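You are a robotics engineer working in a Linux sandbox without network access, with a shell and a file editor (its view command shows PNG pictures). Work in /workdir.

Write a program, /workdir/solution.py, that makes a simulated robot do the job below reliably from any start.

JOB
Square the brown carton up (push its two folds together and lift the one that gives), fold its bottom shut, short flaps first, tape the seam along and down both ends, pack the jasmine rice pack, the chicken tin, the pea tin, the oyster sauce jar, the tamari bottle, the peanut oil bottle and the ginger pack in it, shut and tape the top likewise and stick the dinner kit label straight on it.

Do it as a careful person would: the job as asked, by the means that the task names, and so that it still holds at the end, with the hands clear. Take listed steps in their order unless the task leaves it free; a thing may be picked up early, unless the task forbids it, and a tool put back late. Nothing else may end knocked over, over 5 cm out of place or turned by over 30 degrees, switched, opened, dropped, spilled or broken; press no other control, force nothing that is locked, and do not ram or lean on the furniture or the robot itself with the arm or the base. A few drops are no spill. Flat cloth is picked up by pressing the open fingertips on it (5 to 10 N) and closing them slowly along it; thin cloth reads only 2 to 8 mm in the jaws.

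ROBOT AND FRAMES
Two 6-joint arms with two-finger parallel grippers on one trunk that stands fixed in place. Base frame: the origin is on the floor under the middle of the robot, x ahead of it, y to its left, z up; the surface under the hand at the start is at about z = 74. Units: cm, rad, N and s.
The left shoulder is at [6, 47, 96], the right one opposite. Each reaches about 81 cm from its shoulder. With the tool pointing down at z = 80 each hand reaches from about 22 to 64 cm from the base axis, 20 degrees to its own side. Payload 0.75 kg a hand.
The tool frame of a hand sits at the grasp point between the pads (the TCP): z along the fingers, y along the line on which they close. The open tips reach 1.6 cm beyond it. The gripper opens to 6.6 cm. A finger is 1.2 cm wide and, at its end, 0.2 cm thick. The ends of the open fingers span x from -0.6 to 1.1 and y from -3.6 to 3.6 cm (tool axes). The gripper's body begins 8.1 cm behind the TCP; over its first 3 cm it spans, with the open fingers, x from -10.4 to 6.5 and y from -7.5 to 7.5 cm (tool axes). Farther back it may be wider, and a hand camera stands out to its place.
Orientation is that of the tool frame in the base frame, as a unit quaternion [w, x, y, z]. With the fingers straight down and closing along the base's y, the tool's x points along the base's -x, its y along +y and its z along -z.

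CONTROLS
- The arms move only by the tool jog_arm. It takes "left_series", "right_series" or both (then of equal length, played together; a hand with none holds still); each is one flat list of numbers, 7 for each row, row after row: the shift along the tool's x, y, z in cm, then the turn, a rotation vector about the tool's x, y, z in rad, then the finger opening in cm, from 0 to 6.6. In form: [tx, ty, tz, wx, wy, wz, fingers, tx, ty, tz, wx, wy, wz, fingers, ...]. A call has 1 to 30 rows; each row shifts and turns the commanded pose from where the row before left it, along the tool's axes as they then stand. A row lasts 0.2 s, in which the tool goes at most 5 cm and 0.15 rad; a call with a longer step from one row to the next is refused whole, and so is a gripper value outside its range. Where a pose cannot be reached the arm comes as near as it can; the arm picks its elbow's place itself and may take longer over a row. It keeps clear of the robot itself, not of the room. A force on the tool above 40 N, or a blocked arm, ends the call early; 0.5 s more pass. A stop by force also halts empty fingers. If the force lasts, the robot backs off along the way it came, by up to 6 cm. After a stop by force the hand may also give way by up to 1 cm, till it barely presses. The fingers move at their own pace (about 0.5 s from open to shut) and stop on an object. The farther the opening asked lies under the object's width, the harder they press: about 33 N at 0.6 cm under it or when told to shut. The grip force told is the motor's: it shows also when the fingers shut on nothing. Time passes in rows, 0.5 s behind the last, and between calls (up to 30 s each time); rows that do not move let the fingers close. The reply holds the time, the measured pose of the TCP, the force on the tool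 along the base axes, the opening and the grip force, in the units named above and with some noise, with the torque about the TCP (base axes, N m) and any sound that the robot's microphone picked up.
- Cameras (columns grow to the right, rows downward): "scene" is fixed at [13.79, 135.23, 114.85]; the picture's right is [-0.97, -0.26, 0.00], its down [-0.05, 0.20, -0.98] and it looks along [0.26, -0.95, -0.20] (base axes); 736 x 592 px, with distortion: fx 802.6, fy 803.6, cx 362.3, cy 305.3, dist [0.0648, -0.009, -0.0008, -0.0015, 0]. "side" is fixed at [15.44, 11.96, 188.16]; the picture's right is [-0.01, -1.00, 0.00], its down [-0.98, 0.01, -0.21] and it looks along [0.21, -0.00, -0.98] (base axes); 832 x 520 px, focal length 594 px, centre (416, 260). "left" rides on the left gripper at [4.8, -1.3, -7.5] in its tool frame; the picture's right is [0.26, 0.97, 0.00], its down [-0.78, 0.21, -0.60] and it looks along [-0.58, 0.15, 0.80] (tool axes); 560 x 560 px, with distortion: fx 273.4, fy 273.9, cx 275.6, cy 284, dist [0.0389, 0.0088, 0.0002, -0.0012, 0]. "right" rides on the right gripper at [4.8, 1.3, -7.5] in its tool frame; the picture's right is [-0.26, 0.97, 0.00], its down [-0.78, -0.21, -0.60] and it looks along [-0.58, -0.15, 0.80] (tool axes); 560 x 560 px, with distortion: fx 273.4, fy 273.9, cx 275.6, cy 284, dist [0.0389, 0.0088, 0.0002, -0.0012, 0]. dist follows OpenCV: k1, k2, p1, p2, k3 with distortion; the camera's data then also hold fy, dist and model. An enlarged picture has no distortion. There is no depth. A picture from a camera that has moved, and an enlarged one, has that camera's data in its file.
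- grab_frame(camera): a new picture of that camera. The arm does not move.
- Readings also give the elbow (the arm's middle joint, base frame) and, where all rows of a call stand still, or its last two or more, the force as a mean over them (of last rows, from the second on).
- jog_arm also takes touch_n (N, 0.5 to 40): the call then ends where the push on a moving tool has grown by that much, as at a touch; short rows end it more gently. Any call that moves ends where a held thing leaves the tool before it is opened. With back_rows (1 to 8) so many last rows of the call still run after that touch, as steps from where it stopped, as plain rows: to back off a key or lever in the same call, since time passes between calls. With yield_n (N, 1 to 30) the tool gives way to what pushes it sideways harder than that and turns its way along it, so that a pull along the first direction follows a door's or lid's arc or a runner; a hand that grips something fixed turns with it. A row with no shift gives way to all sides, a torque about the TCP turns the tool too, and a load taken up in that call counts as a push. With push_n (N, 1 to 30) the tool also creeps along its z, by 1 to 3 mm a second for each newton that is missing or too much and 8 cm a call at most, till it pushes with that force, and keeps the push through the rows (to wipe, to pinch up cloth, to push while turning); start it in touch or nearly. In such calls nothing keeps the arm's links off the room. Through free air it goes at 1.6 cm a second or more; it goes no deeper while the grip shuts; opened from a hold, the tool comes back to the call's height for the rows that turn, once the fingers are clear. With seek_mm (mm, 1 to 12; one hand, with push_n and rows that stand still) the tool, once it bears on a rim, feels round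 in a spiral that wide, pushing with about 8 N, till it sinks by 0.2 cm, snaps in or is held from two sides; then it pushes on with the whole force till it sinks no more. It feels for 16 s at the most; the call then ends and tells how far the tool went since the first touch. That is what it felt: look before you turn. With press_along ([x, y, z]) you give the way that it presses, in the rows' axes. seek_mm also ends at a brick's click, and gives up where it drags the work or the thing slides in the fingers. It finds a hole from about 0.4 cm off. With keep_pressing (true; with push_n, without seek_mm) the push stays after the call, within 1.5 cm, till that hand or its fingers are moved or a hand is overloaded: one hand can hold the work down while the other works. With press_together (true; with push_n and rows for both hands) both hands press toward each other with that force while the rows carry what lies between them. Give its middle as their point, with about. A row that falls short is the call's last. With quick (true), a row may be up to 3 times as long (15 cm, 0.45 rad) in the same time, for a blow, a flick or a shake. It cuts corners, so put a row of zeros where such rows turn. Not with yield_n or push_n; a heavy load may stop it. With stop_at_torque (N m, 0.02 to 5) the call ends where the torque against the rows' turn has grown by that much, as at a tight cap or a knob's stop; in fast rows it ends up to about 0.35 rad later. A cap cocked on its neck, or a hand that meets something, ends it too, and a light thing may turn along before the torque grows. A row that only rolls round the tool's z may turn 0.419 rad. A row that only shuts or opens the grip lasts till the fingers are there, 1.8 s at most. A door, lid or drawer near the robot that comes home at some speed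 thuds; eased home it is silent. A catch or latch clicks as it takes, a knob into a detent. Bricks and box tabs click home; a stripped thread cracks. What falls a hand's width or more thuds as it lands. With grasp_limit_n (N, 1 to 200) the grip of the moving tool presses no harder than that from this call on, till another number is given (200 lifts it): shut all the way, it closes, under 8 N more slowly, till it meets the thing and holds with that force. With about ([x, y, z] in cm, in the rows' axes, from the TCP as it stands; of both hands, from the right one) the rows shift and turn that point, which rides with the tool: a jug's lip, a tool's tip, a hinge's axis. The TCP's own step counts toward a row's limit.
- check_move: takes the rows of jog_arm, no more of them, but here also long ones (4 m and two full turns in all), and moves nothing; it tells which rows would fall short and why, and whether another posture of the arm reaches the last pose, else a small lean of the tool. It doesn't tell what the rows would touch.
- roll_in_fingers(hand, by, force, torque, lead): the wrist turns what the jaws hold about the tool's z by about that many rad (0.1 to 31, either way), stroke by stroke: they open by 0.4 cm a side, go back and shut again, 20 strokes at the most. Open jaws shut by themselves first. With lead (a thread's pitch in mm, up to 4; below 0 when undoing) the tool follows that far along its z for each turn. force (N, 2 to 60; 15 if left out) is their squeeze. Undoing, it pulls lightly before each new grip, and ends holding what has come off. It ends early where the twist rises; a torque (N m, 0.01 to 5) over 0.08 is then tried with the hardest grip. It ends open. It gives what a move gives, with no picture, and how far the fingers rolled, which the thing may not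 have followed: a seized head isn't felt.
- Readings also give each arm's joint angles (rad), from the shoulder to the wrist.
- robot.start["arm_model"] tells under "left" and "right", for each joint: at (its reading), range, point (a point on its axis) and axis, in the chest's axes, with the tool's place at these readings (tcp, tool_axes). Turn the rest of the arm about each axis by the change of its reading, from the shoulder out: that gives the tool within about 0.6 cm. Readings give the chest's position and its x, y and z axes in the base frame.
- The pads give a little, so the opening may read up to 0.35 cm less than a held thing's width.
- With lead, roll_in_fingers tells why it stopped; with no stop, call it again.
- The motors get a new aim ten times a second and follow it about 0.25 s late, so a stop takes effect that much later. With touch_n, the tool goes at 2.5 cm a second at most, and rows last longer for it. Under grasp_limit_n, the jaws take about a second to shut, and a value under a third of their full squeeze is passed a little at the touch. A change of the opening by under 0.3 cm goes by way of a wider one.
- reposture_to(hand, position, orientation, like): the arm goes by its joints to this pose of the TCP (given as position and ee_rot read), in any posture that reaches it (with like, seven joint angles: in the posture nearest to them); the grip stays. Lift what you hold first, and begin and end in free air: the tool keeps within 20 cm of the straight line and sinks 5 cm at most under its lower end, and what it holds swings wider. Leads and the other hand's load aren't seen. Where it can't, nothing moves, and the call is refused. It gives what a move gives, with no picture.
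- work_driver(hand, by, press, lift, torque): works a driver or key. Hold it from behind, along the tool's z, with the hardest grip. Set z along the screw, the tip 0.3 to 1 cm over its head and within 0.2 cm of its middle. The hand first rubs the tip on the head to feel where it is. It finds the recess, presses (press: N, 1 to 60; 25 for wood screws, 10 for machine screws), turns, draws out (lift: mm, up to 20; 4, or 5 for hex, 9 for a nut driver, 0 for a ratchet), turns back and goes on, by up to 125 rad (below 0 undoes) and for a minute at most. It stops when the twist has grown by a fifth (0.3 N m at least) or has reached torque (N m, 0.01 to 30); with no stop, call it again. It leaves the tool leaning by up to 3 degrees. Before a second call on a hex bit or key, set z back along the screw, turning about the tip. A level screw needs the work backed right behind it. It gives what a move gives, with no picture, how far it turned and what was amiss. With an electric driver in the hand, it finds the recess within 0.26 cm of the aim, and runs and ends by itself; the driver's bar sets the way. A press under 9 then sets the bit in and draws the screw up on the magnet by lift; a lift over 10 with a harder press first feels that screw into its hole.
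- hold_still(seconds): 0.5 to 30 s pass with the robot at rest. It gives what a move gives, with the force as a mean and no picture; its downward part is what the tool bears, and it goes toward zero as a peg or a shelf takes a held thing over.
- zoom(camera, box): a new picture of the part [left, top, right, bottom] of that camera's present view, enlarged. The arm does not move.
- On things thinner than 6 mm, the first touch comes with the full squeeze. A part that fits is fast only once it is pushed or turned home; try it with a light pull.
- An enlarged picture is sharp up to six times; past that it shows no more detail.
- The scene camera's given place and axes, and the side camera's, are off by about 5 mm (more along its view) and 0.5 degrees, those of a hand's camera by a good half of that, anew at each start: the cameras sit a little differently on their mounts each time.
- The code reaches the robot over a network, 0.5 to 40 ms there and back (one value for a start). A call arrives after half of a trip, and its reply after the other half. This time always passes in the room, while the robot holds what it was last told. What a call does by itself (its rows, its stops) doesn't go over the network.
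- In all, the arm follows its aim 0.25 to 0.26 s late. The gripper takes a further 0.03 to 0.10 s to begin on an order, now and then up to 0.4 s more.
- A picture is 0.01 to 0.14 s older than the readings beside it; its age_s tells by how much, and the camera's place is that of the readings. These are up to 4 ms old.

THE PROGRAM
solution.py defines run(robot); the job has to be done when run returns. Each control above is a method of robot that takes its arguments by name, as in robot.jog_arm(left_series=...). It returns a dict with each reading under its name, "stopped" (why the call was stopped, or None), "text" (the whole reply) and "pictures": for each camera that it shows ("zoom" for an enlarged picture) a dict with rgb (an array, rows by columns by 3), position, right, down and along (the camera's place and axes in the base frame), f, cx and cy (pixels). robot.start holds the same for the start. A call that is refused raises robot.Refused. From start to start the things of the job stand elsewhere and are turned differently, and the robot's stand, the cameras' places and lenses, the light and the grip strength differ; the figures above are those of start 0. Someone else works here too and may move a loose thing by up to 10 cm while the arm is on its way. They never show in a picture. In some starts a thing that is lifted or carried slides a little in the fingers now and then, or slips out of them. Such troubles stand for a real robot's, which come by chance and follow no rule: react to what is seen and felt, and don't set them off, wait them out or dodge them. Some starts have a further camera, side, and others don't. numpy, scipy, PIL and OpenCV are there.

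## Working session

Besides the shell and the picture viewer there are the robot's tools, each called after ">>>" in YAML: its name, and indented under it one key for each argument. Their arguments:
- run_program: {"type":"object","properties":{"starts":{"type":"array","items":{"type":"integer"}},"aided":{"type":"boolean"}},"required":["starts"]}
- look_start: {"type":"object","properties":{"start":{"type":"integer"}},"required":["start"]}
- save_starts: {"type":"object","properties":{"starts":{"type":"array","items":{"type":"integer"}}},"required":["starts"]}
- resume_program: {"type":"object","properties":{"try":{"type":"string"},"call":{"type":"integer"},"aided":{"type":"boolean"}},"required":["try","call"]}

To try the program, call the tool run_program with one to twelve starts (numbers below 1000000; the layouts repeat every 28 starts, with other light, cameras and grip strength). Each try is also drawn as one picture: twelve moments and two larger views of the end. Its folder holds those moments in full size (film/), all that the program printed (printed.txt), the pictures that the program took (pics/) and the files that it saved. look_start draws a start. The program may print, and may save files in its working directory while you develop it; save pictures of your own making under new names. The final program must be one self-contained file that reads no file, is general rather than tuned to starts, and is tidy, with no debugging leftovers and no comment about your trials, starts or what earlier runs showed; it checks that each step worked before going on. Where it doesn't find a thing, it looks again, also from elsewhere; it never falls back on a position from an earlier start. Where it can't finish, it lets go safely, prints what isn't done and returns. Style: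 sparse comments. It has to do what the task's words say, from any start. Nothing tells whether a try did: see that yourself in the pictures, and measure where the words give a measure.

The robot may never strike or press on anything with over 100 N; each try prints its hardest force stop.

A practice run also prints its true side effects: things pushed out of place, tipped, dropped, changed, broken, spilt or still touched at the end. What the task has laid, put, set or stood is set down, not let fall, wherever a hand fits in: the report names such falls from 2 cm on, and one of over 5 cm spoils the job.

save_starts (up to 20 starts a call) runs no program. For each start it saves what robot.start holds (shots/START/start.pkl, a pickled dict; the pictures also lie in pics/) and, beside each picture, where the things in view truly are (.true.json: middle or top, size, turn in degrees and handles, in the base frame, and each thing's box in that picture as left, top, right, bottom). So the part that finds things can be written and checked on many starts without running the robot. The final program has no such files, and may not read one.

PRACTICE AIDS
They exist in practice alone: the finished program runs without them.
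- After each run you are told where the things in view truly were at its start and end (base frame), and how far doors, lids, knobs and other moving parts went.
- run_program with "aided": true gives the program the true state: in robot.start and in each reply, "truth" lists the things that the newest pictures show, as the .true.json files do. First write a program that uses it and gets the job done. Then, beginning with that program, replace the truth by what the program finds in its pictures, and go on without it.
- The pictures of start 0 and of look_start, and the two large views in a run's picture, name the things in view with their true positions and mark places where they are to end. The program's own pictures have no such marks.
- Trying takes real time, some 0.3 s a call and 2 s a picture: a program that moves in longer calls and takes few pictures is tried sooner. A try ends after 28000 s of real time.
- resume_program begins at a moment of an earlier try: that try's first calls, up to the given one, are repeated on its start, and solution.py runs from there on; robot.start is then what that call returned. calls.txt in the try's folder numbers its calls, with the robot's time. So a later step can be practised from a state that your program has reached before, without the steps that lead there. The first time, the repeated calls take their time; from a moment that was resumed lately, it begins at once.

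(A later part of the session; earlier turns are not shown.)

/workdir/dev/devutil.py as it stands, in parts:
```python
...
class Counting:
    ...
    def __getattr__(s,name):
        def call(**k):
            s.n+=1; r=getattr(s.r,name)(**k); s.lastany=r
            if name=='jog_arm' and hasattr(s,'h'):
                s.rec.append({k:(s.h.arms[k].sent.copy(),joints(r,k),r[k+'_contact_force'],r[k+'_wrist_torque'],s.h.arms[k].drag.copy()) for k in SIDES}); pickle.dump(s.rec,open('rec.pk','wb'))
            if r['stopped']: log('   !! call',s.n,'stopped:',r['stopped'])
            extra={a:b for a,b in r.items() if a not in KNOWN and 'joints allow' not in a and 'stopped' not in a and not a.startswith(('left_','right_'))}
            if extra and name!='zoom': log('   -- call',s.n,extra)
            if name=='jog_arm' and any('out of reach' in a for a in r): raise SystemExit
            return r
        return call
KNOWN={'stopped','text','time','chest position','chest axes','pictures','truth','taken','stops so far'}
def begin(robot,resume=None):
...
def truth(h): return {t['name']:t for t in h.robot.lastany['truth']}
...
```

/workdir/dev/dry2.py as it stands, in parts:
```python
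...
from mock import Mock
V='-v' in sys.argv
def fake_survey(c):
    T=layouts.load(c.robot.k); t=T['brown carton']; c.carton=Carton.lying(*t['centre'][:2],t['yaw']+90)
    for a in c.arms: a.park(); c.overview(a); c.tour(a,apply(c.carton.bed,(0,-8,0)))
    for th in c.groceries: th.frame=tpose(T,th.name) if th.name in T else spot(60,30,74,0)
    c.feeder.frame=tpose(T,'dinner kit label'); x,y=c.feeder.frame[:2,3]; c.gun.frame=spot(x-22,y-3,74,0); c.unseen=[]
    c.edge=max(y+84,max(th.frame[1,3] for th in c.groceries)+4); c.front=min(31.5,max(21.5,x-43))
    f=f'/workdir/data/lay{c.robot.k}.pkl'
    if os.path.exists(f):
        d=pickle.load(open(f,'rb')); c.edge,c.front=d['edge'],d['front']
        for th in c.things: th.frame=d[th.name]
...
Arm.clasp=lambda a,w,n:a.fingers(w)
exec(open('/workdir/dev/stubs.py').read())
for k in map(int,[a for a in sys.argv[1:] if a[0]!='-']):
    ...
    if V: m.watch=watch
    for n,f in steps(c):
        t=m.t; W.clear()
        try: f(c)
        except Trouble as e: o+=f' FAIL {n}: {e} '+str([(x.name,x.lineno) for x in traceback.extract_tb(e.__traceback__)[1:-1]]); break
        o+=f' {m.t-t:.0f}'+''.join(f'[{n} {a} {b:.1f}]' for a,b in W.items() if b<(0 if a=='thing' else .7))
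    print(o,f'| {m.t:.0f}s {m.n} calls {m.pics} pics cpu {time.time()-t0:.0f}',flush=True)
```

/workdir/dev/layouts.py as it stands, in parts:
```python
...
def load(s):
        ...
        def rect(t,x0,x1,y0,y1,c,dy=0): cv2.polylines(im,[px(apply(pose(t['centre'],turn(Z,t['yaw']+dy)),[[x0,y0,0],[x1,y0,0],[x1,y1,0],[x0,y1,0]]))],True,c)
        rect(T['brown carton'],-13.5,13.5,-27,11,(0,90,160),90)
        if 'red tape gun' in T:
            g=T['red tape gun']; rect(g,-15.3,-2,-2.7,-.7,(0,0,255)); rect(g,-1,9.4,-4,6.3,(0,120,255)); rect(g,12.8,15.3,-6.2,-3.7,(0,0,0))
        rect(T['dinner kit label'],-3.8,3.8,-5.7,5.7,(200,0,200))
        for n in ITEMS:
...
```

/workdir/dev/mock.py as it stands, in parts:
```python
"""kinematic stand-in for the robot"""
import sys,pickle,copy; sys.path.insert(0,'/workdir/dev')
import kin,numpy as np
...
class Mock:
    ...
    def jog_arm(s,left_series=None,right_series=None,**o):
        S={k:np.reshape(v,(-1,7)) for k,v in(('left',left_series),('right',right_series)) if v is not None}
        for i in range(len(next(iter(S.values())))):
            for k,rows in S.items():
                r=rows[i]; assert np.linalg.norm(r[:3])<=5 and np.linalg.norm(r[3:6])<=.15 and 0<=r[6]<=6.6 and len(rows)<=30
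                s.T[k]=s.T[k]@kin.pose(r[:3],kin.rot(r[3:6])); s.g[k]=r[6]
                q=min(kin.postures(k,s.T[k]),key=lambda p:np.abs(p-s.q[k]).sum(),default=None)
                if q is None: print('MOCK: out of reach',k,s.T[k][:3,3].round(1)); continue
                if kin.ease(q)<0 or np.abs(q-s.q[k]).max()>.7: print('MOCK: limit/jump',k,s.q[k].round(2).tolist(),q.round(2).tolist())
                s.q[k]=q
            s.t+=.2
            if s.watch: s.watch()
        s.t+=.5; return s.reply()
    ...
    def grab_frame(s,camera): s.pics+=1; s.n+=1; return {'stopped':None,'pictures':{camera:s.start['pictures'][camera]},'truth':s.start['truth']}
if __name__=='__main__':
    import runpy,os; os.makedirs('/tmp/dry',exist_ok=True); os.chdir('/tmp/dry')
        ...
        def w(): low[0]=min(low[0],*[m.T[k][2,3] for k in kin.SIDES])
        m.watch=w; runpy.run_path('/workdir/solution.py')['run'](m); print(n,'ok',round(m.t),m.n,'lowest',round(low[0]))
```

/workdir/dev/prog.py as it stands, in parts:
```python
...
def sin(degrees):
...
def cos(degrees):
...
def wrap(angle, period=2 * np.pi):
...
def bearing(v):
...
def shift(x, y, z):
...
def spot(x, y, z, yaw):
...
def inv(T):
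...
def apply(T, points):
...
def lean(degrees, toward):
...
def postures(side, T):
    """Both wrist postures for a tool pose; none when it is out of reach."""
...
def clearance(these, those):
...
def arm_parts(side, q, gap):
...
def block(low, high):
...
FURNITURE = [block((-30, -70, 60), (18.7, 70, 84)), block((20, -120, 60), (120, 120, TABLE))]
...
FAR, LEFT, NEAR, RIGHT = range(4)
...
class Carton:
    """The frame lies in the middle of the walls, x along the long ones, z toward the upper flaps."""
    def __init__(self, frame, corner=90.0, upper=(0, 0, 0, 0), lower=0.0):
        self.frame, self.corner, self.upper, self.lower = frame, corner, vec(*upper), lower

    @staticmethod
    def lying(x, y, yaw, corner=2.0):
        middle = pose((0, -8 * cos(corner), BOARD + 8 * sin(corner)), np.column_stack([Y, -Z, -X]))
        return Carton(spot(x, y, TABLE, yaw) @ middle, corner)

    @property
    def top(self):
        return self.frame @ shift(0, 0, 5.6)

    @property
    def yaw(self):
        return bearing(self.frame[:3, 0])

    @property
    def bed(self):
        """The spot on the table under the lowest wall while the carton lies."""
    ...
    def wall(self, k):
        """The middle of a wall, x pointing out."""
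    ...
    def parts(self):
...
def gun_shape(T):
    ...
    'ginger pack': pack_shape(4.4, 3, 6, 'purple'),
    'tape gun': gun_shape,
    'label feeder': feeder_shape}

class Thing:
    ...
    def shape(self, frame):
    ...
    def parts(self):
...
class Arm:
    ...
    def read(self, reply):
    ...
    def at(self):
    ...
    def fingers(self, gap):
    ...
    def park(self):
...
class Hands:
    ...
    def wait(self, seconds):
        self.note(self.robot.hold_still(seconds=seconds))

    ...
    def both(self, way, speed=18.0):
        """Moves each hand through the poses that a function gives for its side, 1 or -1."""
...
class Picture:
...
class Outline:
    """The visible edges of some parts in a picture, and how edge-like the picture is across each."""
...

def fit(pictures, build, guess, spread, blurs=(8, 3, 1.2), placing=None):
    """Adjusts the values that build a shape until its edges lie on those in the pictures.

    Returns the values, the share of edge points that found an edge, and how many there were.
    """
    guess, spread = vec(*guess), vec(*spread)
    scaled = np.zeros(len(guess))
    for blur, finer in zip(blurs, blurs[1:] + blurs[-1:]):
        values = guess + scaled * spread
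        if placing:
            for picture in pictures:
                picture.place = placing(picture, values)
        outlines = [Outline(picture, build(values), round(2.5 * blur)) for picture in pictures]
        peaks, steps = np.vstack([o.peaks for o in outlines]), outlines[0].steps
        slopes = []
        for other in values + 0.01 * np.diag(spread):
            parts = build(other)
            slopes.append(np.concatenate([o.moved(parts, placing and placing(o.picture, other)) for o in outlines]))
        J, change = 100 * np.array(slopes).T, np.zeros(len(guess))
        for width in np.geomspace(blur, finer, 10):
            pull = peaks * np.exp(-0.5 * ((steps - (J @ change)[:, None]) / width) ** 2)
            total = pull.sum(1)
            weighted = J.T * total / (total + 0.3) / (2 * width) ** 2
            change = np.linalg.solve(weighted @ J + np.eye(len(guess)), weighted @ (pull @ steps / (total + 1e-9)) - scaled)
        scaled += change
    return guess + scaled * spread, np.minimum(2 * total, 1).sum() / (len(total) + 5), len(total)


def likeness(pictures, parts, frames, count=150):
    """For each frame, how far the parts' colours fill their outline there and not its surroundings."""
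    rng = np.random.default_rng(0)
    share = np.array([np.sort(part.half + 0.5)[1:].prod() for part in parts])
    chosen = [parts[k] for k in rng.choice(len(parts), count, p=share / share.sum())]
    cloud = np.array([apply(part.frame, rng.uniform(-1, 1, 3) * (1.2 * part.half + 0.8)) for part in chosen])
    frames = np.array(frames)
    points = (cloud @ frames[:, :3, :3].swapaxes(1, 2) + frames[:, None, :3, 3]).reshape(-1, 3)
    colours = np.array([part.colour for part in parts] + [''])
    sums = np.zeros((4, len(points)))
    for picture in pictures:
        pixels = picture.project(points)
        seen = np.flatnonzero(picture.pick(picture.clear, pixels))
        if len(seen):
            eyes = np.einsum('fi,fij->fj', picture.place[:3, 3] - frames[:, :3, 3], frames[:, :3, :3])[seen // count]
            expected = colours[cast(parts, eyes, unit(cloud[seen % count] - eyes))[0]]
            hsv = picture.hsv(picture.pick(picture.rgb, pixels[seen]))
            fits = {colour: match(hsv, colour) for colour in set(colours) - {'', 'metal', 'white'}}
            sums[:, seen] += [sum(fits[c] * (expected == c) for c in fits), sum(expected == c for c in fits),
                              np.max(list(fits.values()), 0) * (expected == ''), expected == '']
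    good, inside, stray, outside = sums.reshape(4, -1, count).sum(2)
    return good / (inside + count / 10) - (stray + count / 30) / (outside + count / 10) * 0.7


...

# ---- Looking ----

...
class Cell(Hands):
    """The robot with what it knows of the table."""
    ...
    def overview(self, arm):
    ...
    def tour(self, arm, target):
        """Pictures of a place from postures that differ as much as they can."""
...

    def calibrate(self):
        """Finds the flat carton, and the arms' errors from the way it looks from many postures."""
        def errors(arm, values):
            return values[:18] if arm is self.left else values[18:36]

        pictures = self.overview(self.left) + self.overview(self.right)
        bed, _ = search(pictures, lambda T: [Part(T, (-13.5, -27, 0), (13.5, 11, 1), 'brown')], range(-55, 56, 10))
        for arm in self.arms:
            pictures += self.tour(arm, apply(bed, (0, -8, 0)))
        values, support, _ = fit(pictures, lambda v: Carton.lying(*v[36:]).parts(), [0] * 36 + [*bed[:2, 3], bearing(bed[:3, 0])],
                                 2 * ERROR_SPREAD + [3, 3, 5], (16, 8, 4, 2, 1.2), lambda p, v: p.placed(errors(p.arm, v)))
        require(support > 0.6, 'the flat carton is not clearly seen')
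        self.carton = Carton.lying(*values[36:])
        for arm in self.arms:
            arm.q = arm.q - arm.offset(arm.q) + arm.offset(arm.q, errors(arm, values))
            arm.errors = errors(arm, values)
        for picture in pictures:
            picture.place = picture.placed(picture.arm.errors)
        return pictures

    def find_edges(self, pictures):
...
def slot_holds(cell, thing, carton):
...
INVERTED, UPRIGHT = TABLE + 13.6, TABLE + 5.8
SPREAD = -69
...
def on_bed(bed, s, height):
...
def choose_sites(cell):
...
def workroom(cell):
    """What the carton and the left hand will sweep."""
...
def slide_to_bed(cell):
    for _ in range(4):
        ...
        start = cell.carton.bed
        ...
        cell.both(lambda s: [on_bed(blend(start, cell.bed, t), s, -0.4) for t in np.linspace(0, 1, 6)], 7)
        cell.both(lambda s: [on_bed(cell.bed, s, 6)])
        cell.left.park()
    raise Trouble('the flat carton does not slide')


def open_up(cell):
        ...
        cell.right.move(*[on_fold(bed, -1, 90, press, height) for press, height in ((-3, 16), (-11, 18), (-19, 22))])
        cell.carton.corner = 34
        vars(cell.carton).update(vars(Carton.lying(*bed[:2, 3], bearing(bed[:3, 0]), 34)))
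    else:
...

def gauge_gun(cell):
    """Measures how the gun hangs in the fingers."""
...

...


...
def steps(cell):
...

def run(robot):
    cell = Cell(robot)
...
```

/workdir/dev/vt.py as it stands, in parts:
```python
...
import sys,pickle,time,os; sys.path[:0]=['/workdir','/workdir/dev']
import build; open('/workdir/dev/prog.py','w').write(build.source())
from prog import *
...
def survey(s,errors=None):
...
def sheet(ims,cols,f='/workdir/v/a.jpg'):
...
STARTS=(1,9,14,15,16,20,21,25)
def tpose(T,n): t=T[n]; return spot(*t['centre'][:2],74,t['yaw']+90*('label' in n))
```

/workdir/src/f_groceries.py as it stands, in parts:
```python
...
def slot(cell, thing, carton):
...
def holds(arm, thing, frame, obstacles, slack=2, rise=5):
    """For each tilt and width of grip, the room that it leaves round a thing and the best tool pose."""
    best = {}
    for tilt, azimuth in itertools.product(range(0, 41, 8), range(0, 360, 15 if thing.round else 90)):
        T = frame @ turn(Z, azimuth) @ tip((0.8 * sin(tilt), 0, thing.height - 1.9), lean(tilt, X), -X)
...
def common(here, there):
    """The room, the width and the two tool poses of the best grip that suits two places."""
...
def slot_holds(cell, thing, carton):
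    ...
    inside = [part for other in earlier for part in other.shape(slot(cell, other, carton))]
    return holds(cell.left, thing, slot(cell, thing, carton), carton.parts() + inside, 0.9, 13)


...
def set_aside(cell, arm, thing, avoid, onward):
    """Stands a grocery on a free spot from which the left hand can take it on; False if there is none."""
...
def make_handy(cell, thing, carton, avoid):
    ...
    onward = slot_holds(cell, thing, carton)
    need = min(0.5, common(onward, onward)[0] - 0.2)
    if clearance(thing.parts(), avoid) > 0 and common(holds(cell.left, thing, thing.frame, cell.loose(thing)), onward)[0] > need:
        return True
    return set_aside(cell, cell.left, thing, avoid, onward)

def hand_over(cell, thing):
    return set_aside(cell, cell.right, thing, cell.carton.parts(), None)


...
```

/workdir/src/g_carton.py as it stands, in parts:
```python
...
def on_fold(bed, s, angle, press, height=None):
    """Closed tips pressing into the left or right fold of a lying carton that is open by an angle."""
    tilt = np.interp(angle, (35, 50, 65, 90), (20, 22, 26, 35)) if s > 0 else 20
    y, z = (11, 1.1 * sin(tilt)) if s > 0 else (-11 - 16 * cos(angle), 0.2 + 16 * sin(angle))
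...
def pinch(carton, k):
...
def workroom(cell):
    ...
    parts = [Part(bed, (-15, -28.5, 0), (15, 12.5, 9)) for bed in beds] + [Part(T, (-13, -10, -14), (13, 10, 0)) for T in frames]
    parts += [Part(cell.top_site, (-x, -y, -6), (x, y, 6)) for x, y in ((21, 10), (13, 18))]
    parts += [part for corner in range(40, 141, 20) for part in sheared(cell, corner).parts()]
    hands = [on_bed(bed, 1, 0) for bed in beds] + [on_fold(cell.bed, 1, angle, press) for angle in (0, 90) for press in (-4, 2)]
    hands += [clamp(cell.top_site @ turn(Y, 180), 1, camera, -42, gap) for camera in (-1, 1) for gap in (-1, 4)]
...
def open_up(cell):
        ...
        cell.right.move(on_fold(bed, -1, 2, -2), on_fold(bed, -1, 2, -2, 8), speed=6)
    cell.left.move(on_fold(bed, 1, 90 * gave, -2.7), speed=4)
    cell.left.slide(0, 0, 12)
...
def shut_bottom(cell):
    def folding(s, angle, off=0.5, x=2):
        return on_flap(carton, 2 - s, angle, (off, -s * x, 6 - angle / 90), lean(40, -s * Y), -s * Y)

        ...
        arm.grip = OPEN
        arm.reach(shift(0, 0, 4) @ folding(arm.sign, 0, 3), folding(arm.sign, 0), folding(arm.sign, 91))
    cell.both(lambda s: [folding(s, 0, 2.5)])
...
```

```bash
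cd /workdir; df -h . | tail -1; du -sh runs; ls runs/058_start1 runs/058_start1/pics | head -20
cat > dev/hook.py <<'EOF'


# ======== development harness ========
import pickle, os, sys, time, traceback
np.set_printoptions(precision=1, suppress=True, linewidth=250)
_LOG = open('log.txt', 'w'); _CALLS = open('moves.txt', 'w')
def log(*a): print(*a, file=_LOG, flush=True); print(*a, file=_CALLS, flush=True)
def fmt(v): return '(' + ','.join('%.1f' % x for x in v) + ')'
class _Robot:
    def __init__(s, robot): s.r = robot; s.start = robot.start; s.Refused = robot.Refused; s.n = 0; s.truth = {}; s.now = {}; s.last = robot.start; s.see(robot.start)
    def see(s, r): s.now = {t['name']: t for t in r.get('truth') or []}; s.truth.update(s.now)
    def __getattr__(s, name):
        def call(**k):
            s.n += 1; r = getattr(s.r, name)(**k); s.see(r)
            if name in ('jog_arm', 'hold_still'): s.last = r
            if r['stopped']: log('   !!', s.n, r['stopped'])
            extra = {a: b for a, b in r.items() if a not in ('stopped', 'text', 'time', 'chest position', 'chest axes', 'pictures', 'truth', 'taken', 'stops so far') and 'stopped' not in a and not a.startswith(('left_', 'right_'))}
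            if extra: (log if set(extra) - {'heard'} and 'joints allow' not in str(extra) or 'thud' in str(extra) else lambda *a: print(*a, file=_CALLS))('   --', s.n, extra)
            return r
        return call
def _where(): return ' '.join(f'{f.name}:{f.lineno}' for f in traceback.extract_stack()[:-2] if f.filename == __file__ and f.lineno > _FIRST and f.lineno < _LAST and f.name not in ('run', '<lambda>', 'attempt'))
def _state():
    o = []
    for n, t in R.now.items():
        if 'now' in t and 'carton' in n: o.append('S=%.0f' % (180 - t['now'] if 'back' in n else t['now']) if 'wall' in n else ''.join(w[0] for w in n.split()[2:4]) + '=%.0f' % t['now'] if abs(t['now']) > 1.5 else '')
    t = R.now.get('brown carton')
    return ' '.join(sorted(set(o))) + (f" C{fmt(t['centre'])} y{t['yaw']:g} t{t['tilt']:g}" if t else '')
def _wrap(owner, name):
    def deco(f):
        old = getattr(owner, name) if owner else globals()[name]
        new = lambda *a, **k: f(old, *a, **k)
        setattr(owner, name, new) if owner else globals().__setitem__(name, new)
    return deco
@_wrap(Hands, 'play')
def _(old, c, tracks, *a, **k):
    try: return old(c, tracks, *a, **k)
    finally:
        print(R.n, R.last['time'], _where(), *[f"| {a.side[0]} {fmt(a.at[:3,3])} e{fmt(a.lag)} F{np.round(R.last[a.side+'_contact_force']).astype(int).tolist()} g{a.gap}" for a in tracks], _state(), file=_CALLS, flush=True)
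        for a, t in tracks.items():
            if np.abs(t[-1] - a.reading).max() > 1.5 and not R.last['stopped']: log('   branch', R.n, t[-1], a.reading)
class _P(pickle.Pickler):
    def persistent_id(s, o): return o.__name__ if isinstance(o, type) and globals().get(o.__name__) is o else 'R' if o is R else None
class _U(pickle.Unpickler):
    def persistent_load(s, n): return globals()[n]
def _dump(name, o): _P(open(name + '.pk', 'wb')).dump(o)
def _pstate(p): return {**vars(p), 'rgb': cv2.imencode('.jpg', p.rgb[..., ::-1], [1, 97])[1], 'clear': cv2.imencode('.png', p.clear)[1]}
def _pset(p, d): vars(p).update(d, rgb=np.ascontiguousarray(cv2.imdecode(d['rgb'], 1)[..., ::-1]), clear=cv2.imdecode(d['clear'], 0))
Picture.__getstate__, Picture.__setstate__ = _pstate, _pset
_SEEN = []; _FITS = []
@_wrap(Cell, 'picture')
def _(old, c, *a, **k):
    p = old(c, *a, **k); p.n = R.n; p.truth = dict(R.now); p.where = _where(); _SEEN[:] = [p]; _dump(f'p{R.n:04d}', p); return p
@_wrap(None, 'fit')
def _(old, *a, **k):
    r = old(*a, **k); _FITS[:] = [r]; return r
_Q = [0]
@_wrap(None, 'refine')
def _(old, *a, **k):
    r = old(*a, **k); _Q[0] = r[1]; return r
def _draw(name, parts):
    p = _SEEN[0]; im = p.rgb[..., ::-1].copy()
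    for u in Outline(p, parts, 2).pixels: cv2.circle(im, tuple(np.rint(u).astype(int).tolist()), 1, (0, 255, 0), -1)
    cv2.putText(im, f'{START} {R.n} {name}', (5, 25), 0, .8, (0, 255, 255), 2); cv2.imwrite(f'v_{R.n:04d}_{name}.jpg', im)
def _off(th):
    n = {'tape gun': 'red tape gun', 'label feeder': 'dinner kit label'}.get(th.name, th.name); t = R.truth.get(n)
    if not t or th.frame is None: return f'{th.name[:4]} ?'
    c = th.frame @ shift(0, 0, 0 if 'label' in n else 2.9 if 'gun' in n else th.height / 2)
    return f"{th.name[:4]}{fmt(c[:2,3]-t['centre'][:2])}" + ('' if th.round else '%.0f' % wrap(bearing(th.frame[:3, 0]) - t['yaw'] - 90 * ('label' in n), 180)) + (f" TILT{t['tilt']}" if t['tilt'] > 3 else '')
def _coff(c):
    t = R.now.get('brown carton')
    return f"at{fmt(c.carton.frame[:2,3])} y{c.carton.yaw:.0f} S{c.carton.corner:.0f} {c.carton.upper.round().astype(int).tolist()} " + (f"err{fmt(c.carton.wall(LEFT)[:3,3]-t['centre'])}{wrap(c.carton.yaw-t['yaw'],180):.0f}" if t else '')
@_wrap(Cell, 'measure')
def _(old, c, *a, **k):
    try: return old(c, *a, **k)
    finally: log('  measure', R.n, 'sup %.2f/%d' % _FITS[0][1:] if _FITS else '', _coff(c), '|', _state().split(' C(')[0]); _SEEN and _draw('carton', c.carton.parts())
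@_wrap(Cell, 'sight')
def _(old, c, th, *a, **k):
    r = old(c, th, *a, **k); (log if r > 1 else lambda *a: print(*a, file=_CALLS))('  sight', R.n, 'q%.2f moved %.1f' % (_Q[0], r), _off(th)); _draw(th.name[:4].strip(), th.parts()); return r
@_wrap(Cell, 'calibrate')
def _(old, c):
    try: return old(c)
    finally: log('  calibrate sup %.2f' % _FITS[0][1], fmt(c.left.errors[:6]), fmt(c.right.errors[:6]), c.carton and _coff(c))
@_wrap(None, 'gauge_gun')
def _(old, c, *a, **k):
    try: return old(c, *a, **k)
    finally:
        t = R.now.get('red tape gun'); G = c.right.at @ c.right.hold; _draw('gun', gun_shape(G))
        log('  gun', R.n, fmt(_FITS[0][0]), 'sup %.2f/%d' % _FITS[0][1:], t and (fmt(apply(inv(G), t['centre']) - (0, 0, 2.9)), fmt(apply(inv(G), t['handles'][0]) - (-9.35, -1.7, 2.9))))
@_wrap(None, 'place')
def _(old, *a, **k):
    th = next(x for x in a if isinstance(x, Arm)).held; r = old(*a, **k); log('  placed', R.n, fmt(th.frame[:2, 3]), _off(th)); return r
def snap(name, at=None, size=22, cam='scene'):
    p = R.r.start['pictures'].get(cam) or _CAMS[cam]; d = np.array(at) - p['position']; z = d @ p['along']; u = p['cx'] + p['f'] * (d @ p['right']) / z; v = p['cy'] + p['f'] * (d @ p['down']) / z; s = p['f'] * size / z; H, W = p['rgb'].shape[:2]
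    im = R.zoom(camera=cam, box=[max(0, u - s), max(0, v - s * H / W), min(W, u + s), min(H, v + s * H / W)])['pictures']['zoom']['rgb'][..., ::-1].copy()
    cv2.putText(im, f'{START} {R.n} {name}', (5, 25), 0, .8, (0, 255, 255), 2); cv2.imwrite(f'v_{R.n:04d}_{name}.jpg', im)
START = int(os.getcwd().split('start')[-1]) if 'start' in os.getcwd() else -1
def run(robot):
    global R, _CAMS
    R = _Robot(robot); first = 0; t0 = time.time(); _CAMS = robot.start.get('pictures')
    if robot.start['time'] > 0: first, R.n, R.truth, _CAMS, cell = _U(open(f'/workdir/runs/{RESUME[START]}.pk', 'rb')).load()
    else: cell = Cell(R)
    for k, (name, step) in list(enumerate(steps(cell)))[first:STOP]:
        try: attempt(cell, step)
        except Exception as e:
            log('FAIL', k, name, repr(e), [(x.name, x.lineno) for x in traceback.extract_tb(e.__traceback__) if x.lineno < _LAST][-5:]); snap('fail', (42, 0, 85), 35); return
        cell.wait(.5); _dump(f'm{k+1}', (k + 1, R.n, R.truth, _CAMS, cell)); log(f'# m{k+1} call {R.n} t {R.last["time"]:.0f} real {time.time()-t0:.0f} {name}')
        if k == 0:
            log('  front', cell.front, 'edge', cell.edge, *map(_off, cell.things))
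            pickle.dump({'edge': cell.edge, 'front': cell.front, **{t.name: t.frame for t in cell.things}}, open(f'/workdir/data/lay{START%28}.pkl', 'wb'))
    log('DONE')
EOF
cat > build.py <<'EOF'
"""python3 build.py [final | STOP [try/mark ...]]"""
import glob,sys
def source(): return '\n\n'.join(open(f).read().rstrip('\n')+'\n' for f in sorted(glob.glob('/workdir/src/?_*.py')))
if __name__=='__main__':
    s=source(); open('/workdir/dev/prog.py','w').write(s); a=sys.argv[1:] or ['99']
    if a[0]!='final':
        first=s[:s.index('# ---- Looking')].count('\n'); R={int(m.split('start')[1].split('/')[0]):m for m in a[1:]}
        s+=f'\n_FIRST, _LAST, STOP, RESUME = {first}, {s.count(chr(10))+1}, {a[0]}, {R}\n'+open('/workdir/dev/hook.py').read()+open('/workdir/dev/extra.py').read()
    compile(s,'s','exec'); open('/workdir/solution.py','w').write(s)
EOF
touch dev/extra.py
python3 - <<'EOF'
p='/workdir/src/i_run.py'; s=open(p).read()
s=s.replace('''def run(robot):''','''def attempt(cell, step):
    step(cell)


def run(robot):''')
open(p,'w').write(s)
p='/workdir/src/g_carton.py'; s=open(p).read()
s=s.replace('''        cell.both(lambda s: [on_bed(cell.bed, s, 6)])
''','''        cell.both(lambda s: [on_bed(cell.bed, s, 6)])
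        cell.carton.become(Carton.lying(*cell.bed[:2, 3], 0))
''')
s=s.replace("        cell.carton.corner = 34\n","")
import re
s=re.sub(r'vars\(([\w.]+)\)\.update\(vars\((.*)\)\)\n',r'\1.become(\2)\n',s)
open(p,'w').write(s)
p='/workdir/src/e_cell.py'; s=open(p).read()
s=re.sub(r'vars\(([\w.]+)\)\.update\(vars\((.*)\)\)\n',r'\1.become(\2)\n',s)
open(p,'w').write(s)
p='/workdir/src/b_shapes.py'; s=open(p).read()
s=s.replace('''    @property
    def top(self):''','''    def become(self, other):
        vars(self).update(vars(other))

    @property
    def top(self):''')
open(p,'w').write(s)
EOF
cat > dev/smoke.py <<'EOF'
"""runs solution.py (with harness) on the mock, real vision code on meaningless pictures but results overridden"""
import sys,os,runpy; sys.path[:0]=['/workdir/dev']
from mock import Mock
import layouts,numpy as np
os.makedirs('/tmp/dry_start999',exist_ok=True); os.chdir('/tmp/dry_start999')
k=int(sys.argv[1]); g={'__file__':'/workdir/solution.py','__name__':'sol'}; exec(compile(open('/workdir/solution.py').read().replace('/workdir/data/lay','/tmp/lay'),'/workdir/solution.py','exec'),g)
T=layouts.load(k); fit=g['fit']; t=T['brown carton']; spot=g['spot']
def f(P,b,guess,sp,bl=None,pl=None): fit(P[:1],b,guess,sp,(3,),pl); return np.array(guess,float),1,100
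g['fit']=f; g['search']=lambda *a:(spot(*t['centre'][:2],74,t['yaw']+90),1); g['likeness']=lambda P,p,F,*a:np.ones(len(F))
def loc(c,th,P,*a):
    l=T['dinner kit label']; u=T.get(th.name)
    if th.frame is None: th.frame=spot(*u['centre'][:2],74,u['yaw']) if u else spot(*l['centre'][:2],74,l['yaw']+90) if 'label' in th.name else spot(l['centre'][0]-22,l['centre'][1]-3,74,0)
    return True
g['Cell'].locate=loc; fe=g['Cell'].find_edges
def e(c,P): fe(c,P[:1]); c.front,c.edge=26,52
g['Cell'].find_edges=e; g['Arm'].clasp=lambda a,w,n:a.fingers(w)
exec(open('/workdir/dev/stubs.py').read().replace('prog.',''),g)
g['run'](Mock(k)); os.system('tail -n 3 log.txt | cut -c1-400')
EOF
python3 build.py 1; time python3 dev/smoke.py 0
```

```text
/dev/vda        252G  2.6G   79G   4% /
863M	runs
runs/058_start1:
calls.txt
film
film.png
log.txt
pics
printed.txt
solution.py

runs/058_start1/pics:
000_left.json
000_left.png
000_right.json
000_right.png
000_scene.json
000_scene.png
000_side.json
000_side.png
003_left.json
003_left.png
# m1 call 73 t 96 real 1 find everything
  front 26 edge 52 jasm(0.0,0.0)-0 chic(0.0,0.0) pea (0.0,0.0) oyst(0.0,0.0) tama(0.0,0.0) pean(0.0,0.0) ging(0.0,0.0)0 tape ? labe(0.0,0.0)0
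DONE
real	0m1.591s
user	0m1.564s
sys	0m0.107s
```

```bash
cd /workdir/dev; cat > t6.py <<'EOF'
from vt import *
C=pickle.load(open('/workdir/data/cal.pkl','rb'))
from mock import Mock
for s in STARTS:
    P,T=survey(s,C[s]); c=Cell(Mock(s)); c.find_edges(P)
    pickle.dump({'edge':c.edge,'front':c.front,**{t.name:tpose(T,{'tape gun':'red tape gun','label feeder':'dinner kit label'}.get(t.name,t.name)) for t in c.things}},open(f'/workdir/data/lay{s}.pkl','wb'))
EOF
python3 t6.py
python3 - <<'EOF'
p='/workdir/dev/dry2.py'; s=open(p).read()
s=s.replace("V='-v' in sys.argv","V='-v' in sys.argv; N=next((int(a[2:]) for a in sys.argv if a[:2]=='-n'),99); tiles=[]\n"+'''
def plot(c,k,F0):
    z=3.4; im=np.full((230,400,3),255,np.uint8); px=lambda p:np.int32(np.stack([210-z*np.array(p)[...,1],230-z*(np.array(p)[...,0]-14)],-1))
    def poly(p): return cv2.convexHull(px(apply(p.frame,p.half*([(cos(a),sin(a),s) for a in range(0,360,30) for s in(-1,1)] if p.curved else list(itertools.product((-1,1),repeat=3))))))
    for p in F0[1]:
        if clearance([p],[block((0,-99,70),(99,99,83))])<0: cv2.fillConvexPoly(im,poly(p),(235,225,210))
    cv2.polylines(im,[px([[c.front,-60],[c.front,c.edge],[90,c.edge]])],False,(0,0,0))
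    for p in F0[2]: cv2.polylines(im,[poly(p)],True,(160,90,0))
    for i,(t,F) in enumerate(zip(c.things,F0[0])):
        for p in t.parts(): cv2.polylines(im,[poly(p)],True,(0,130,0))
        cv2.line(im,px(F[:2,3]),px(t.frame[:2,3]),(255,0,0)); cv2.putText(im,str(i),px(F[:2,3])+(-4,4),0,.4,(0,0,255))
    cv2.putText(im,str(k),(370,20),0,.6,(0,0,0)); im[-1]=im[:,-1]=0; tiles.append(im); sheet(tiles,min(4,len(tiles)))
''')
s=s.replace("for n,f in steps(c):","for n,f in list(steps(c))[:N]:")
s=s.replace("        t=m.t; W.clear()\n","        t=m.t; W.clear()\n        if n=='make room': choose_sites(c); F0=[t.frame for t in c.things],workroom(c),c.carton.parts()\n")
s=s.replace("    print(o,f'|","    plot(c,k,F0); print(o,f'|")
s=s.replace("    for a in c.arms: a.park(); c.overview(a); c.tour(a,apply(c.carton.bed,(0,-8,0)))","    for a in c.arms: a.park()\n    for a in c.arms*('-s' in sys.argv): c.overview(a); c.tour(a,apply(c.carton.bed,(0,-8,0)))")
open(p,'w').write(s)
EOF
timeout 570 python3 dry2.py -n2 1 9 14 15 16 20 21 25
```

```text
1: 5 FAIL make room: there is no room for the carton [('make_room', 1219)] | 142s 142 calls 18 pics cpu 24
9: 4 79 | 83s 79 calls 10 pics cpu 4
14: 4 FAIL make room: there is no room for the carton [('make_room', 1219)] | 54s 47 calls 6 pics cpu 3
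15: 4 69 | 73s 65 calls 8 pics cpu 4
16: 5 FAIL make room: there is no room for the carton [('make_room', 1219)] | 130s 137 calls 18 pics cpu 15
20: 4 FAIL make room: there is no room for the carton [('make_room', 1219)] | 19s 18 calls 2 pics cpu 13
21: 4 FAIL make room: there is no room for the carton [('make_room', 1219)] | 35s 33 calls 4 pics cpu 23
25: 5 FAIL make room: there is no room for the carton [('make_room', 1219)] | 121s 123 calls 16 pics cpu 18
```

View /workdir/v/a.jpg

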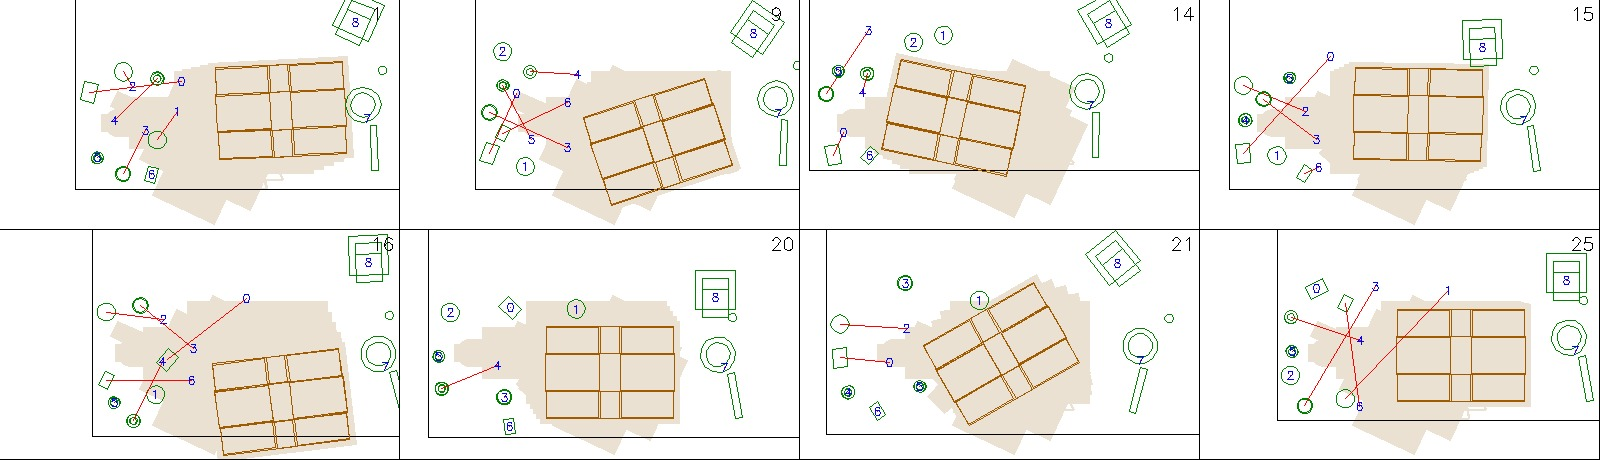

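```bash
cd /workdir/dev; cat > t7.py <<'EOF'
from vt import *
from mock import Mock
c=Cell(Mock(0))
for site in ((39,-1,-25),(41,-1,-25),(39,1,-25),(41,3,-25),(38,-1,-20)):
    k=Carton(spot(site[0],site[1],UPRIGHT,site[2]),90,[SPREAD]*4,90); print(site)
    for t in c.groceries:
        h=slot_holds(c,t,k); print('  ',t.name[:5],*[f'{a}/{w:.1f}:{r:.1f}@{bearing((inv(k.frame)@T)[:3,1])-90:.0f}' for (a,w),(r,T) in h.items() if r>-.5])
EOF
python3 t7.py; sed -n 1,30p p3.py; grep -n "def hand" -A14 room.py
```

```text
(39, -1, -25)
   jasmi 0/4.0:1.7@0 0/5.6:-0.2@-90 8/4.0:1.7@0 8/5.6:-0.3@-90 16/4.0:1.3@0 24/4.0:-0.1@0
   chick 24/5.4:-0.4@0 32/5.4:-0.0@30
   pea t 32/5.4:0.2@-45 40/5.4:-0.2@-45
   oyste 16/4.0:1.3@0 24/4.0:1.3@0 32/4.0:0.1@0
   tamar 0/2.2:0.9@0 8/2.2:0.9@0 16/2.2:0.8@0 24/2.2:0.2@-255 32/2.2:0.1@90
   peanu 16/2.2:0.3@-75 24/2.2:0.2@-60 32/2.2:-0.1@-45 40/2.2:-0.0@-105
   ginge 0/3.0:1.1@-90 8/3.0:0.8@90
(41, -1, -25)
   jasmi 0/4.0:1.6@-180 0/5.6:-0.2@-90 8/4.0:1.7@0 8/5.6:-0.3@-90 16/4.0:1.3@0 24/4.0:-0.1@0
   chick 24/5.4:-0.4@0 32/5.4:-0.2@30
   pea t 32/5.4:0.2@-45 40/5.4:-0.2@-45
   oyste 16/4.0:0.8@-15 24/4.0:1.3@0 32/4.0:0.2@0
   tamar 0/2.2:0.9@0 8/2.2:0.9@0 16/2.2:0.8@0 24/2.2:0.2@90
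   peanu 16/2.2:0.2@-60 24/2.2:0.2@-60 32/2.2:-0.1@-45 40/2.2:-0.2@-90
   ginge 0/3.0:0.8@-90 8/3.0:-0.1@-90
(39, 1, -25)
   jasmi 0/4.0:1.7@0 0/5.6:-0.2@-90 8/4.0:1.7@0 8/5.6:-0.3@-90 16/4.0:1.3@0 24/4.0:-0.1@0
   chick 16/5.4:-0.4@0 24/5.4:-0.1@30 32/5.4:-0.0@30
   pea t 24/5.4:-0.1@-45 32/5.4:0.2@-45 40/5.4:-0.2@-45
   oyste 8/4.0:0.9@-15 16/4.0:1.3@0 24/4.0:1.3@0 32/4.0:0.1@0
   tamar 0/2.2:0.9@0 8/2.2:0.9@0 16/2.2:0.9@-225 24/2.2:0.8@-240 32/2.2:0.3@-255 40/2.2:-0.2@90
   peanu 8/2.2:-0.0@-60 16/2.2:0.6@-90 24/2.2:0.5@-105 32/2.2:0.5@-105 40/2.2:-0.0@-105
   ginge 0/3.0:1.1@-90 8/3.0:0.8@90 16/3.0:1.0@90 24/3.0:0.0@90
(41, 3, -25)
   jasmi 0/4.0:1.7@0 0/5.6:-0.2@-90 8/4.0:1.7@0 8/5.6:-0.4@-90 16/4.0:1.3@0 24/4.0:-0.1@0
   chick 16/5.4:-0.4@0 24/5.4:-0.1@30 32/5.4:0.2@45
   pea t 24/5.4:-0.1@-45 32/5.4:0.2@-45 40/5.4:-0.2@-45
   oyste 8/4.0:1.2@0 16/4.0:1.3@0 24/4.0:1.3@0 32/4.0:0.2@0
   tamar 0/2.2:0.9@0 8/2.2:0.9@0 16/2.2:0.9@-225 24/2.2:0.9@-240 32/2.2:0.6@-255 40/2.2:-0.2@90
   peanu 8/2.2:0.4@-75 16/2.2:0.6@-90 24/2.2:0.6@-105 32/2.2:0.4@-105 40/2.2:-0.0@-105
   ginge 0/3.0:1.1@-90 8/3.0:0.8@90 16/3.0:1.0@90 24/3.0:0.4@90
(38, -1, -20)
   jasmi 0/4.0:1.7@0 0/5.6:-0.2@-90 8/4.0:1.7@0 8/5.6:-0.3@-90 16/4.0:1.3@0 24/4.0:-0.1@0
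   chick 16/5.4:-0.4@0 24/5.4:-0.4@0 32/5.4:-0.0@30
   pea t 24/5.4:-0.1@-30 32/5.4:0.2@-45 40/5.4:-0.1@-45
   oyste 8/4.0:0.2@-30 16/4.0:1.3@0 24/4.0:1.3@0 32/4.0:0.1@0
   tamar 0/2.2:0.9@0 8/2.2:0.9@0 16/2.2:0.8@0 24/2.2:0.2@90 32/2.2:0.0@90
   peanu 16/2.2:0.4@-75 24/2.2:0.2@-60 32/2.2:0.5@-105 40/2.2:-0.0@-105
   ginge 0/3.0:1.2@-90 8/3.0:0.8@90 16/3.0:-0.0@90
import sys; sys.path.insert(0,'/workdir/dev')
from kin import *
from scipy.optimize import minimize
np.set_printoptions(precision=1,suppress=True,linewidth=200)
# name, half x, half y (closing), round, height, grip width, shoulder height
IT=[('rice',2.8,2,0,8.8,4,8.8),('chicken',2.7,2.7,1,6,5.4,6),('pea',2.7,2.7,1,7.4,5.4,7.4),('oyster',2.3,2.3,1,6.6,3.9,5),('tamari',2,2,1,9,2.2,6.5),('oil',1.8,1.8,1,8,2.2,5.7),('ginger',2.2,1.5,0,6,3,6)]
K=pose([39,-1,74.65],turn(Z,-25)); S=apply(inv(K),SHOULDER['left'])
def hand(g):
    P=[]
    for z in(1.6,.6,-.4,-1.4,-2.4,-3.4,-4.4,-5.6):
        th=min(2.5,.25+(1.6-z)*.42); b=-.4-(1.6-z)*.333; f=.9+(1.6-z)*.264
        P+=[(x,s*(g/2+t),z) for s in(1,-1) for x in(b,.2,f) for t in(0,th)]
    P+=[(x,y,-7.7) for x in(-3.6,3) for y in(-7.5,-4,0,4,7.5)]+[(7,y,-7.8) for y in(-3.5,1)]+[(-10.9,y,-10.6) for y in(-2.5,2.5)]
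    return np.array(P)
HP=[hand(i[5]+.5) for i in IT]
def sd2(P,it,v):
    d=P[:,:2]-v[:2]
    if it[3]: return np.hypot(*d.T)-it[1]
    c,s=np.cos(v[2]),np.sin(v[2]); q=np.abs(d@[[c,-s],[s,c]])-it[1:3]; return np.hypot(*np.maximum(q,0).T)+np.minimum(q.max(1),0)
def comb(a,b): return np.hypot(np.maximum(a,0),np.maximum(b,0))+np.minimum(np.maximum(a,b),0)
A=np.linspace(0,6.283,17)[:-1]
def outline(it,v):
    if it[3]: return v[:2]+it[1]*np.c_[np.cos(A),np.sin(A)]
    c,s=np.cos(v[2]),np.sin(v[2]); return v[:2]+np.array([(a*it[1],b*it[2]) for a in(-1,-.5,0,.5,1) for b in(-1,-.5,0,.5,1) if max(abs(a),abs(b))==1])@[[c,s],[-s,c]]
def cons(w,order,detail=False):
    V=w[:-1].reshape(7,4); m=w[-1]; o=[]; r=[]
    for n,i in enumerate(order):
        it,v=IT[i],V[i]; R=rot_z(v[2])@rot_y(np.pi-v[3]); p=vec(v[0],v[1],it[4]-.2)-.7*(R[:,2]+Z)-.25*R[:,0]; P=HP[i]@R.T+p; O=outline(it,v)
        r.append(58.8-np.linalg.norm(p+9*Z-HAND*R[:,2]-S))
        for ax,L,H in((0,10.85,10.5),(1,7.85,10.9)):
```

```bash
cd /workdir; python3 - <<'EOF'
p='/workdir/src/f_groceries.py'; s=open(p).read()
s=s.replace("15 if thing.round else 90","10 if thing.round else 90")
s=s.replace("""    return holds(cell.left, thing, slot(cell, thing, carton), carton.parts() + inside, 0.9, 13)
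""","""    options = holds(cell.left, thing, slot(cell, thing, carton), carton.parts() + inside, 0.7, 13)
    most = common(options, options)[0]
    return {key: (room + max(0, 1.1 - most), T) for key, (room, T) in options.items() if room > min(0.5, most - 0.35)}
""")
s=s.replace("""    need = min(0.5, common(onward, onward)[0] - 0.2)
""","").replace("onward)[0] > need:\n        return True","onward)[0] > 0.45:\n        return True")
s=s.replace("""def hand_over(cell, thing):
    return set_aside(""","""def hand_over(cell, thing):
    here = holds(cell.left, thing, thing.frame, [])
    return common(here, here)[0] <= 0 and set_aside(""")
open(p,'w').write(s)
p='/workdir/src/g_carton.py'; s=open(p).read()
s=s.replace("[on_fold(cell.bed, 1, angle, press) for angle in (0, 90) for press in (-4, 2)]","[on_fold(cell.bed, 1, angle, press) for angle, press in ((0, -2.7), (0, 2), (90, 0))]")
s=s.replace("on_fold(bed, 1, 90 * gave, -2.7)","on_fold(beds[1], 1, 0, -2.7, 0.6)")
s=s.replace("((21, 10), (13, 18))","((20, 9), (12, 17))")
open(p,'w').write(s)
EOF
cd dev; timeout 570 python3 dry2.py -n2 1 9 14 15 16 20 21 25
```

```text
1: 5 84 | 88s 81 calls 10 pics cpu 4
9: 4 79 | 84s 80 calls 10 pics cpu 3
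14: 4 73 | 77s 64 calls 8 pics cpu 3
15: 4 70 | 74s 65 calls 8 pics cpu 3
16: 5 112 | 116s 113 calls 14 pics cpu 5
20: 4 34 | 39s 33 calls 4 pics cpu 2
21: 4 51 | 55s 49 calls 6 pics cpu 3
25: 5 84 | 89s 80 calls 10 pics cpu 7
```

View /workdir/v/a.jpg

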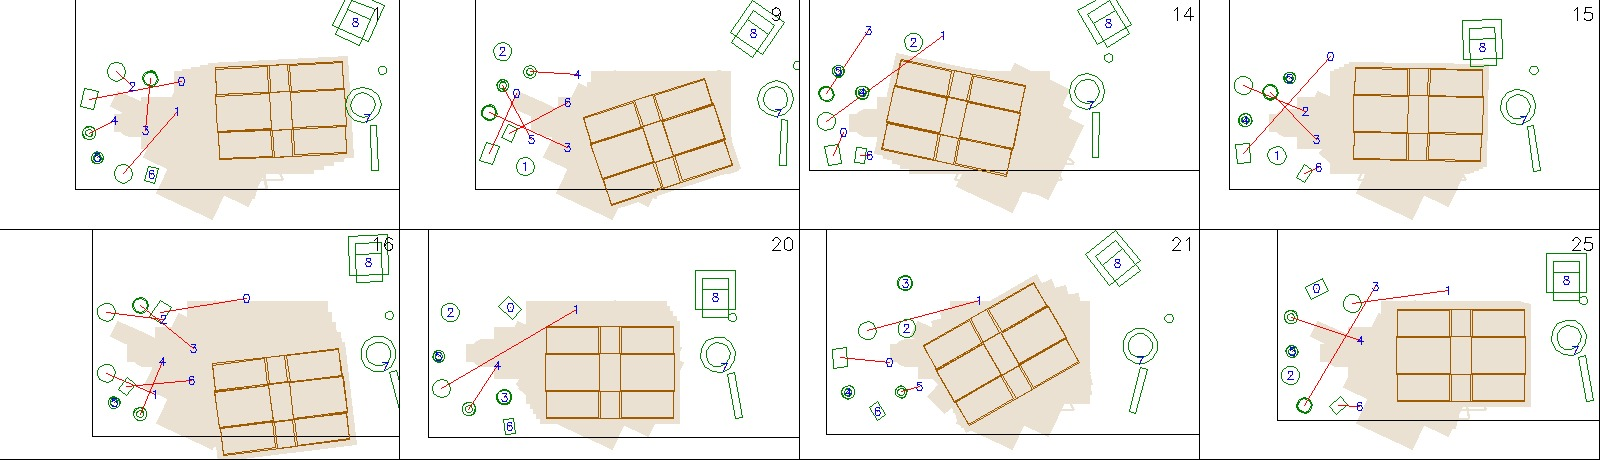

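```bash
cd /workdir/dev; (timeout 570 python3 dry2.py -v 1 9 14 16 > /tmp/a.txt 2>&1 &  sleep 1; timeout 570 python3 dry2.py -n2 0 2 3 4 5 6 7 8 10 11 12 13 17 18 19 22 23 24 26 27 | grep FAIL; wait); cut -c1-900 /tmp/a.txt | head -30
```

```text
1: 5 84 17 31 17[stand it up plat -3.8] 17 FAIL fold the bottom: the left hand cannot work at [43. -3. 95.] [('shut_bottom', 1360), ('reach', 545)] | 229s 145 calls 16 pics cpu 7
MOCK: limit/jump right [1.01, 0.18, 1.87, 0.86, -0.11, 0.86] [0.97, 0.2, 1.8, 1.75, -0.0, 0.05]
MOCK: limit/jump right [0.97, 0.2, 1.8, 1.75, -0.0, 0.05] [0.94, 0.22, 1.73, 0.82, 0.11, 1.07]
9: 4 79 19 31 17[stand it up plat -3.7] 18 FAIL fold the bottom: the left hand cannot work at [43. -3. 95.] [('shut_bottom', 1360), ('reach', 545)] | 227s 144 calls 16 pics cpu 6
14: 4 73 17 FAIL open the carton: the right hand cannot work at [46.  5. 91.] [('open_up', 1249), ('reach', 545)] | 98s 75 calls 10 pics cpu 4
MOCK: limit/jump right [1.02, 0.19, 1.85, 0.87, -0.11, 0.86] [0.98, 0.21, 1.78, 1.71, 0.0, 0.1]
MOCK: limit/jump right [0.98, 0.21, 1.78, 1.71, 0.0, 0.1] [0.94, 0.23, 1.71, 0.87, 0.11, 1.03]
16: 5 112 17 30 17[stand it up plat -3.8] 18 FAIL fold the bottom: the left hand cannot work at [43. -3. 95.] [('shut_bottom', 1360), ('reach', 545)] | 257s 177 calls 20 pics cpu 7
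```

```bash
cd /workdir; python3 - <<'EOF'
p='/workdir/src/g_carton.py'; s=open(p).read()
s=s.replace("(20, 22, 26, 35)) if s > 0 else 20","(20, 22, 26, 35) if s > 0 else (20, 22, 26, 30))")
s=s.replace("def folding(s, angle, off=0.5, x=2):","def folding(s, angle, off=0.5, x=0):").replace("6 - angle / 90), lean(40, -s * Y)","6 - angle / 90), lean(46 - angle / 15, -s * Y)")
s=s.replace("shift(0, 0, 4) @ folding(arm.sign, 0, 3)","shift(0, 0, 1) @ folding(arm.sign, 0, 4)")
open(p,'w').write(s)
p='/workdir/dev/mock.py'; s=open(p).read()
s=s.replace("np.abs(q-s.q[k]).max()>.7:","np.abs(q-s.q[k]).max()>.7 and abs(q[4])>.15:")
open(p,'w').write(s)
EOF
cd dev; cat > t7.py <<'EOF'
from vt import *
for x in (44.5,45.5,47,48):
  for b in (0,4,6):
    T=pinch(Carton.lying(x,-8,0,34),FAR)@shift(0,0,-b); q=postures('right',T)[0]; print(x,b,np.array([clearance([p],FURNITURE[:1]) for p in arm_parts('right',q,4.5)][8:]).round(1))
EOF
python3 t7.py;  timeout 570 python3 dry2.py -v 1 14 | cut -c1-900
```

```text
44.5 0 [ 3.9 -0.2  0.7 -0.2  6.   0.6]
44.5 4 [ 1.1 -3.1 -0.4 -0.2  6.   2.3]
44.5 6 [-0.3 -3.7 -0.1 -0.2  6.   3.1]
45.5 0 [4.9 0.8 1.7 0.3 6.  0.5]
45.5 4 [ 2.1 -2.1  0.1  0.3  6.   2.3]
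45.5 6 [ 0.7 -3.4  0.1  0.3  6.   3.1]
47 0 [6.  2.3 3.2 1.  6.  0.5]
47 4 [ 3.6 -0.6  0.8  1.   6.   2.2]
47 6 [ 2.2 -2.   0.8  1.   6.   3.1]
48 0 [6.  3.3 4.2 1.5 6.  0.5]
48 4 [4.6 0.4 1.4 1.5 6.  2.2]
48 6 [ 3.2 -1.   1.3  1.5  6.   3. ]
1: 5 84 17 30 17[stand it up plat -3.8] 17 81[fold the bottom hh -1.0] FAIL tape the bottom: the right hand cannot work at [ 42. -48.  77.] [('tape', 1508), ('take_gun', 1475), ('approach', 1455), ('reach', 545)] | 251s 154 calls 16 pics cpu 6
14: 4 73 17 31 22[stand it up plat -3.8] 19 81[fold the bottom hh -1.5] 78 34 31 27 30[pack the chicken tin thing -0.5] 21 24 21 26[pack the peanut oil bottle thing -0.2] 23 FAIL fold the top: the right hand cannot work at [45. -4. 86.] [('shut_top', 1430), ('reach', 545)] | 571s 320 calls 40 pics cpu 11
```

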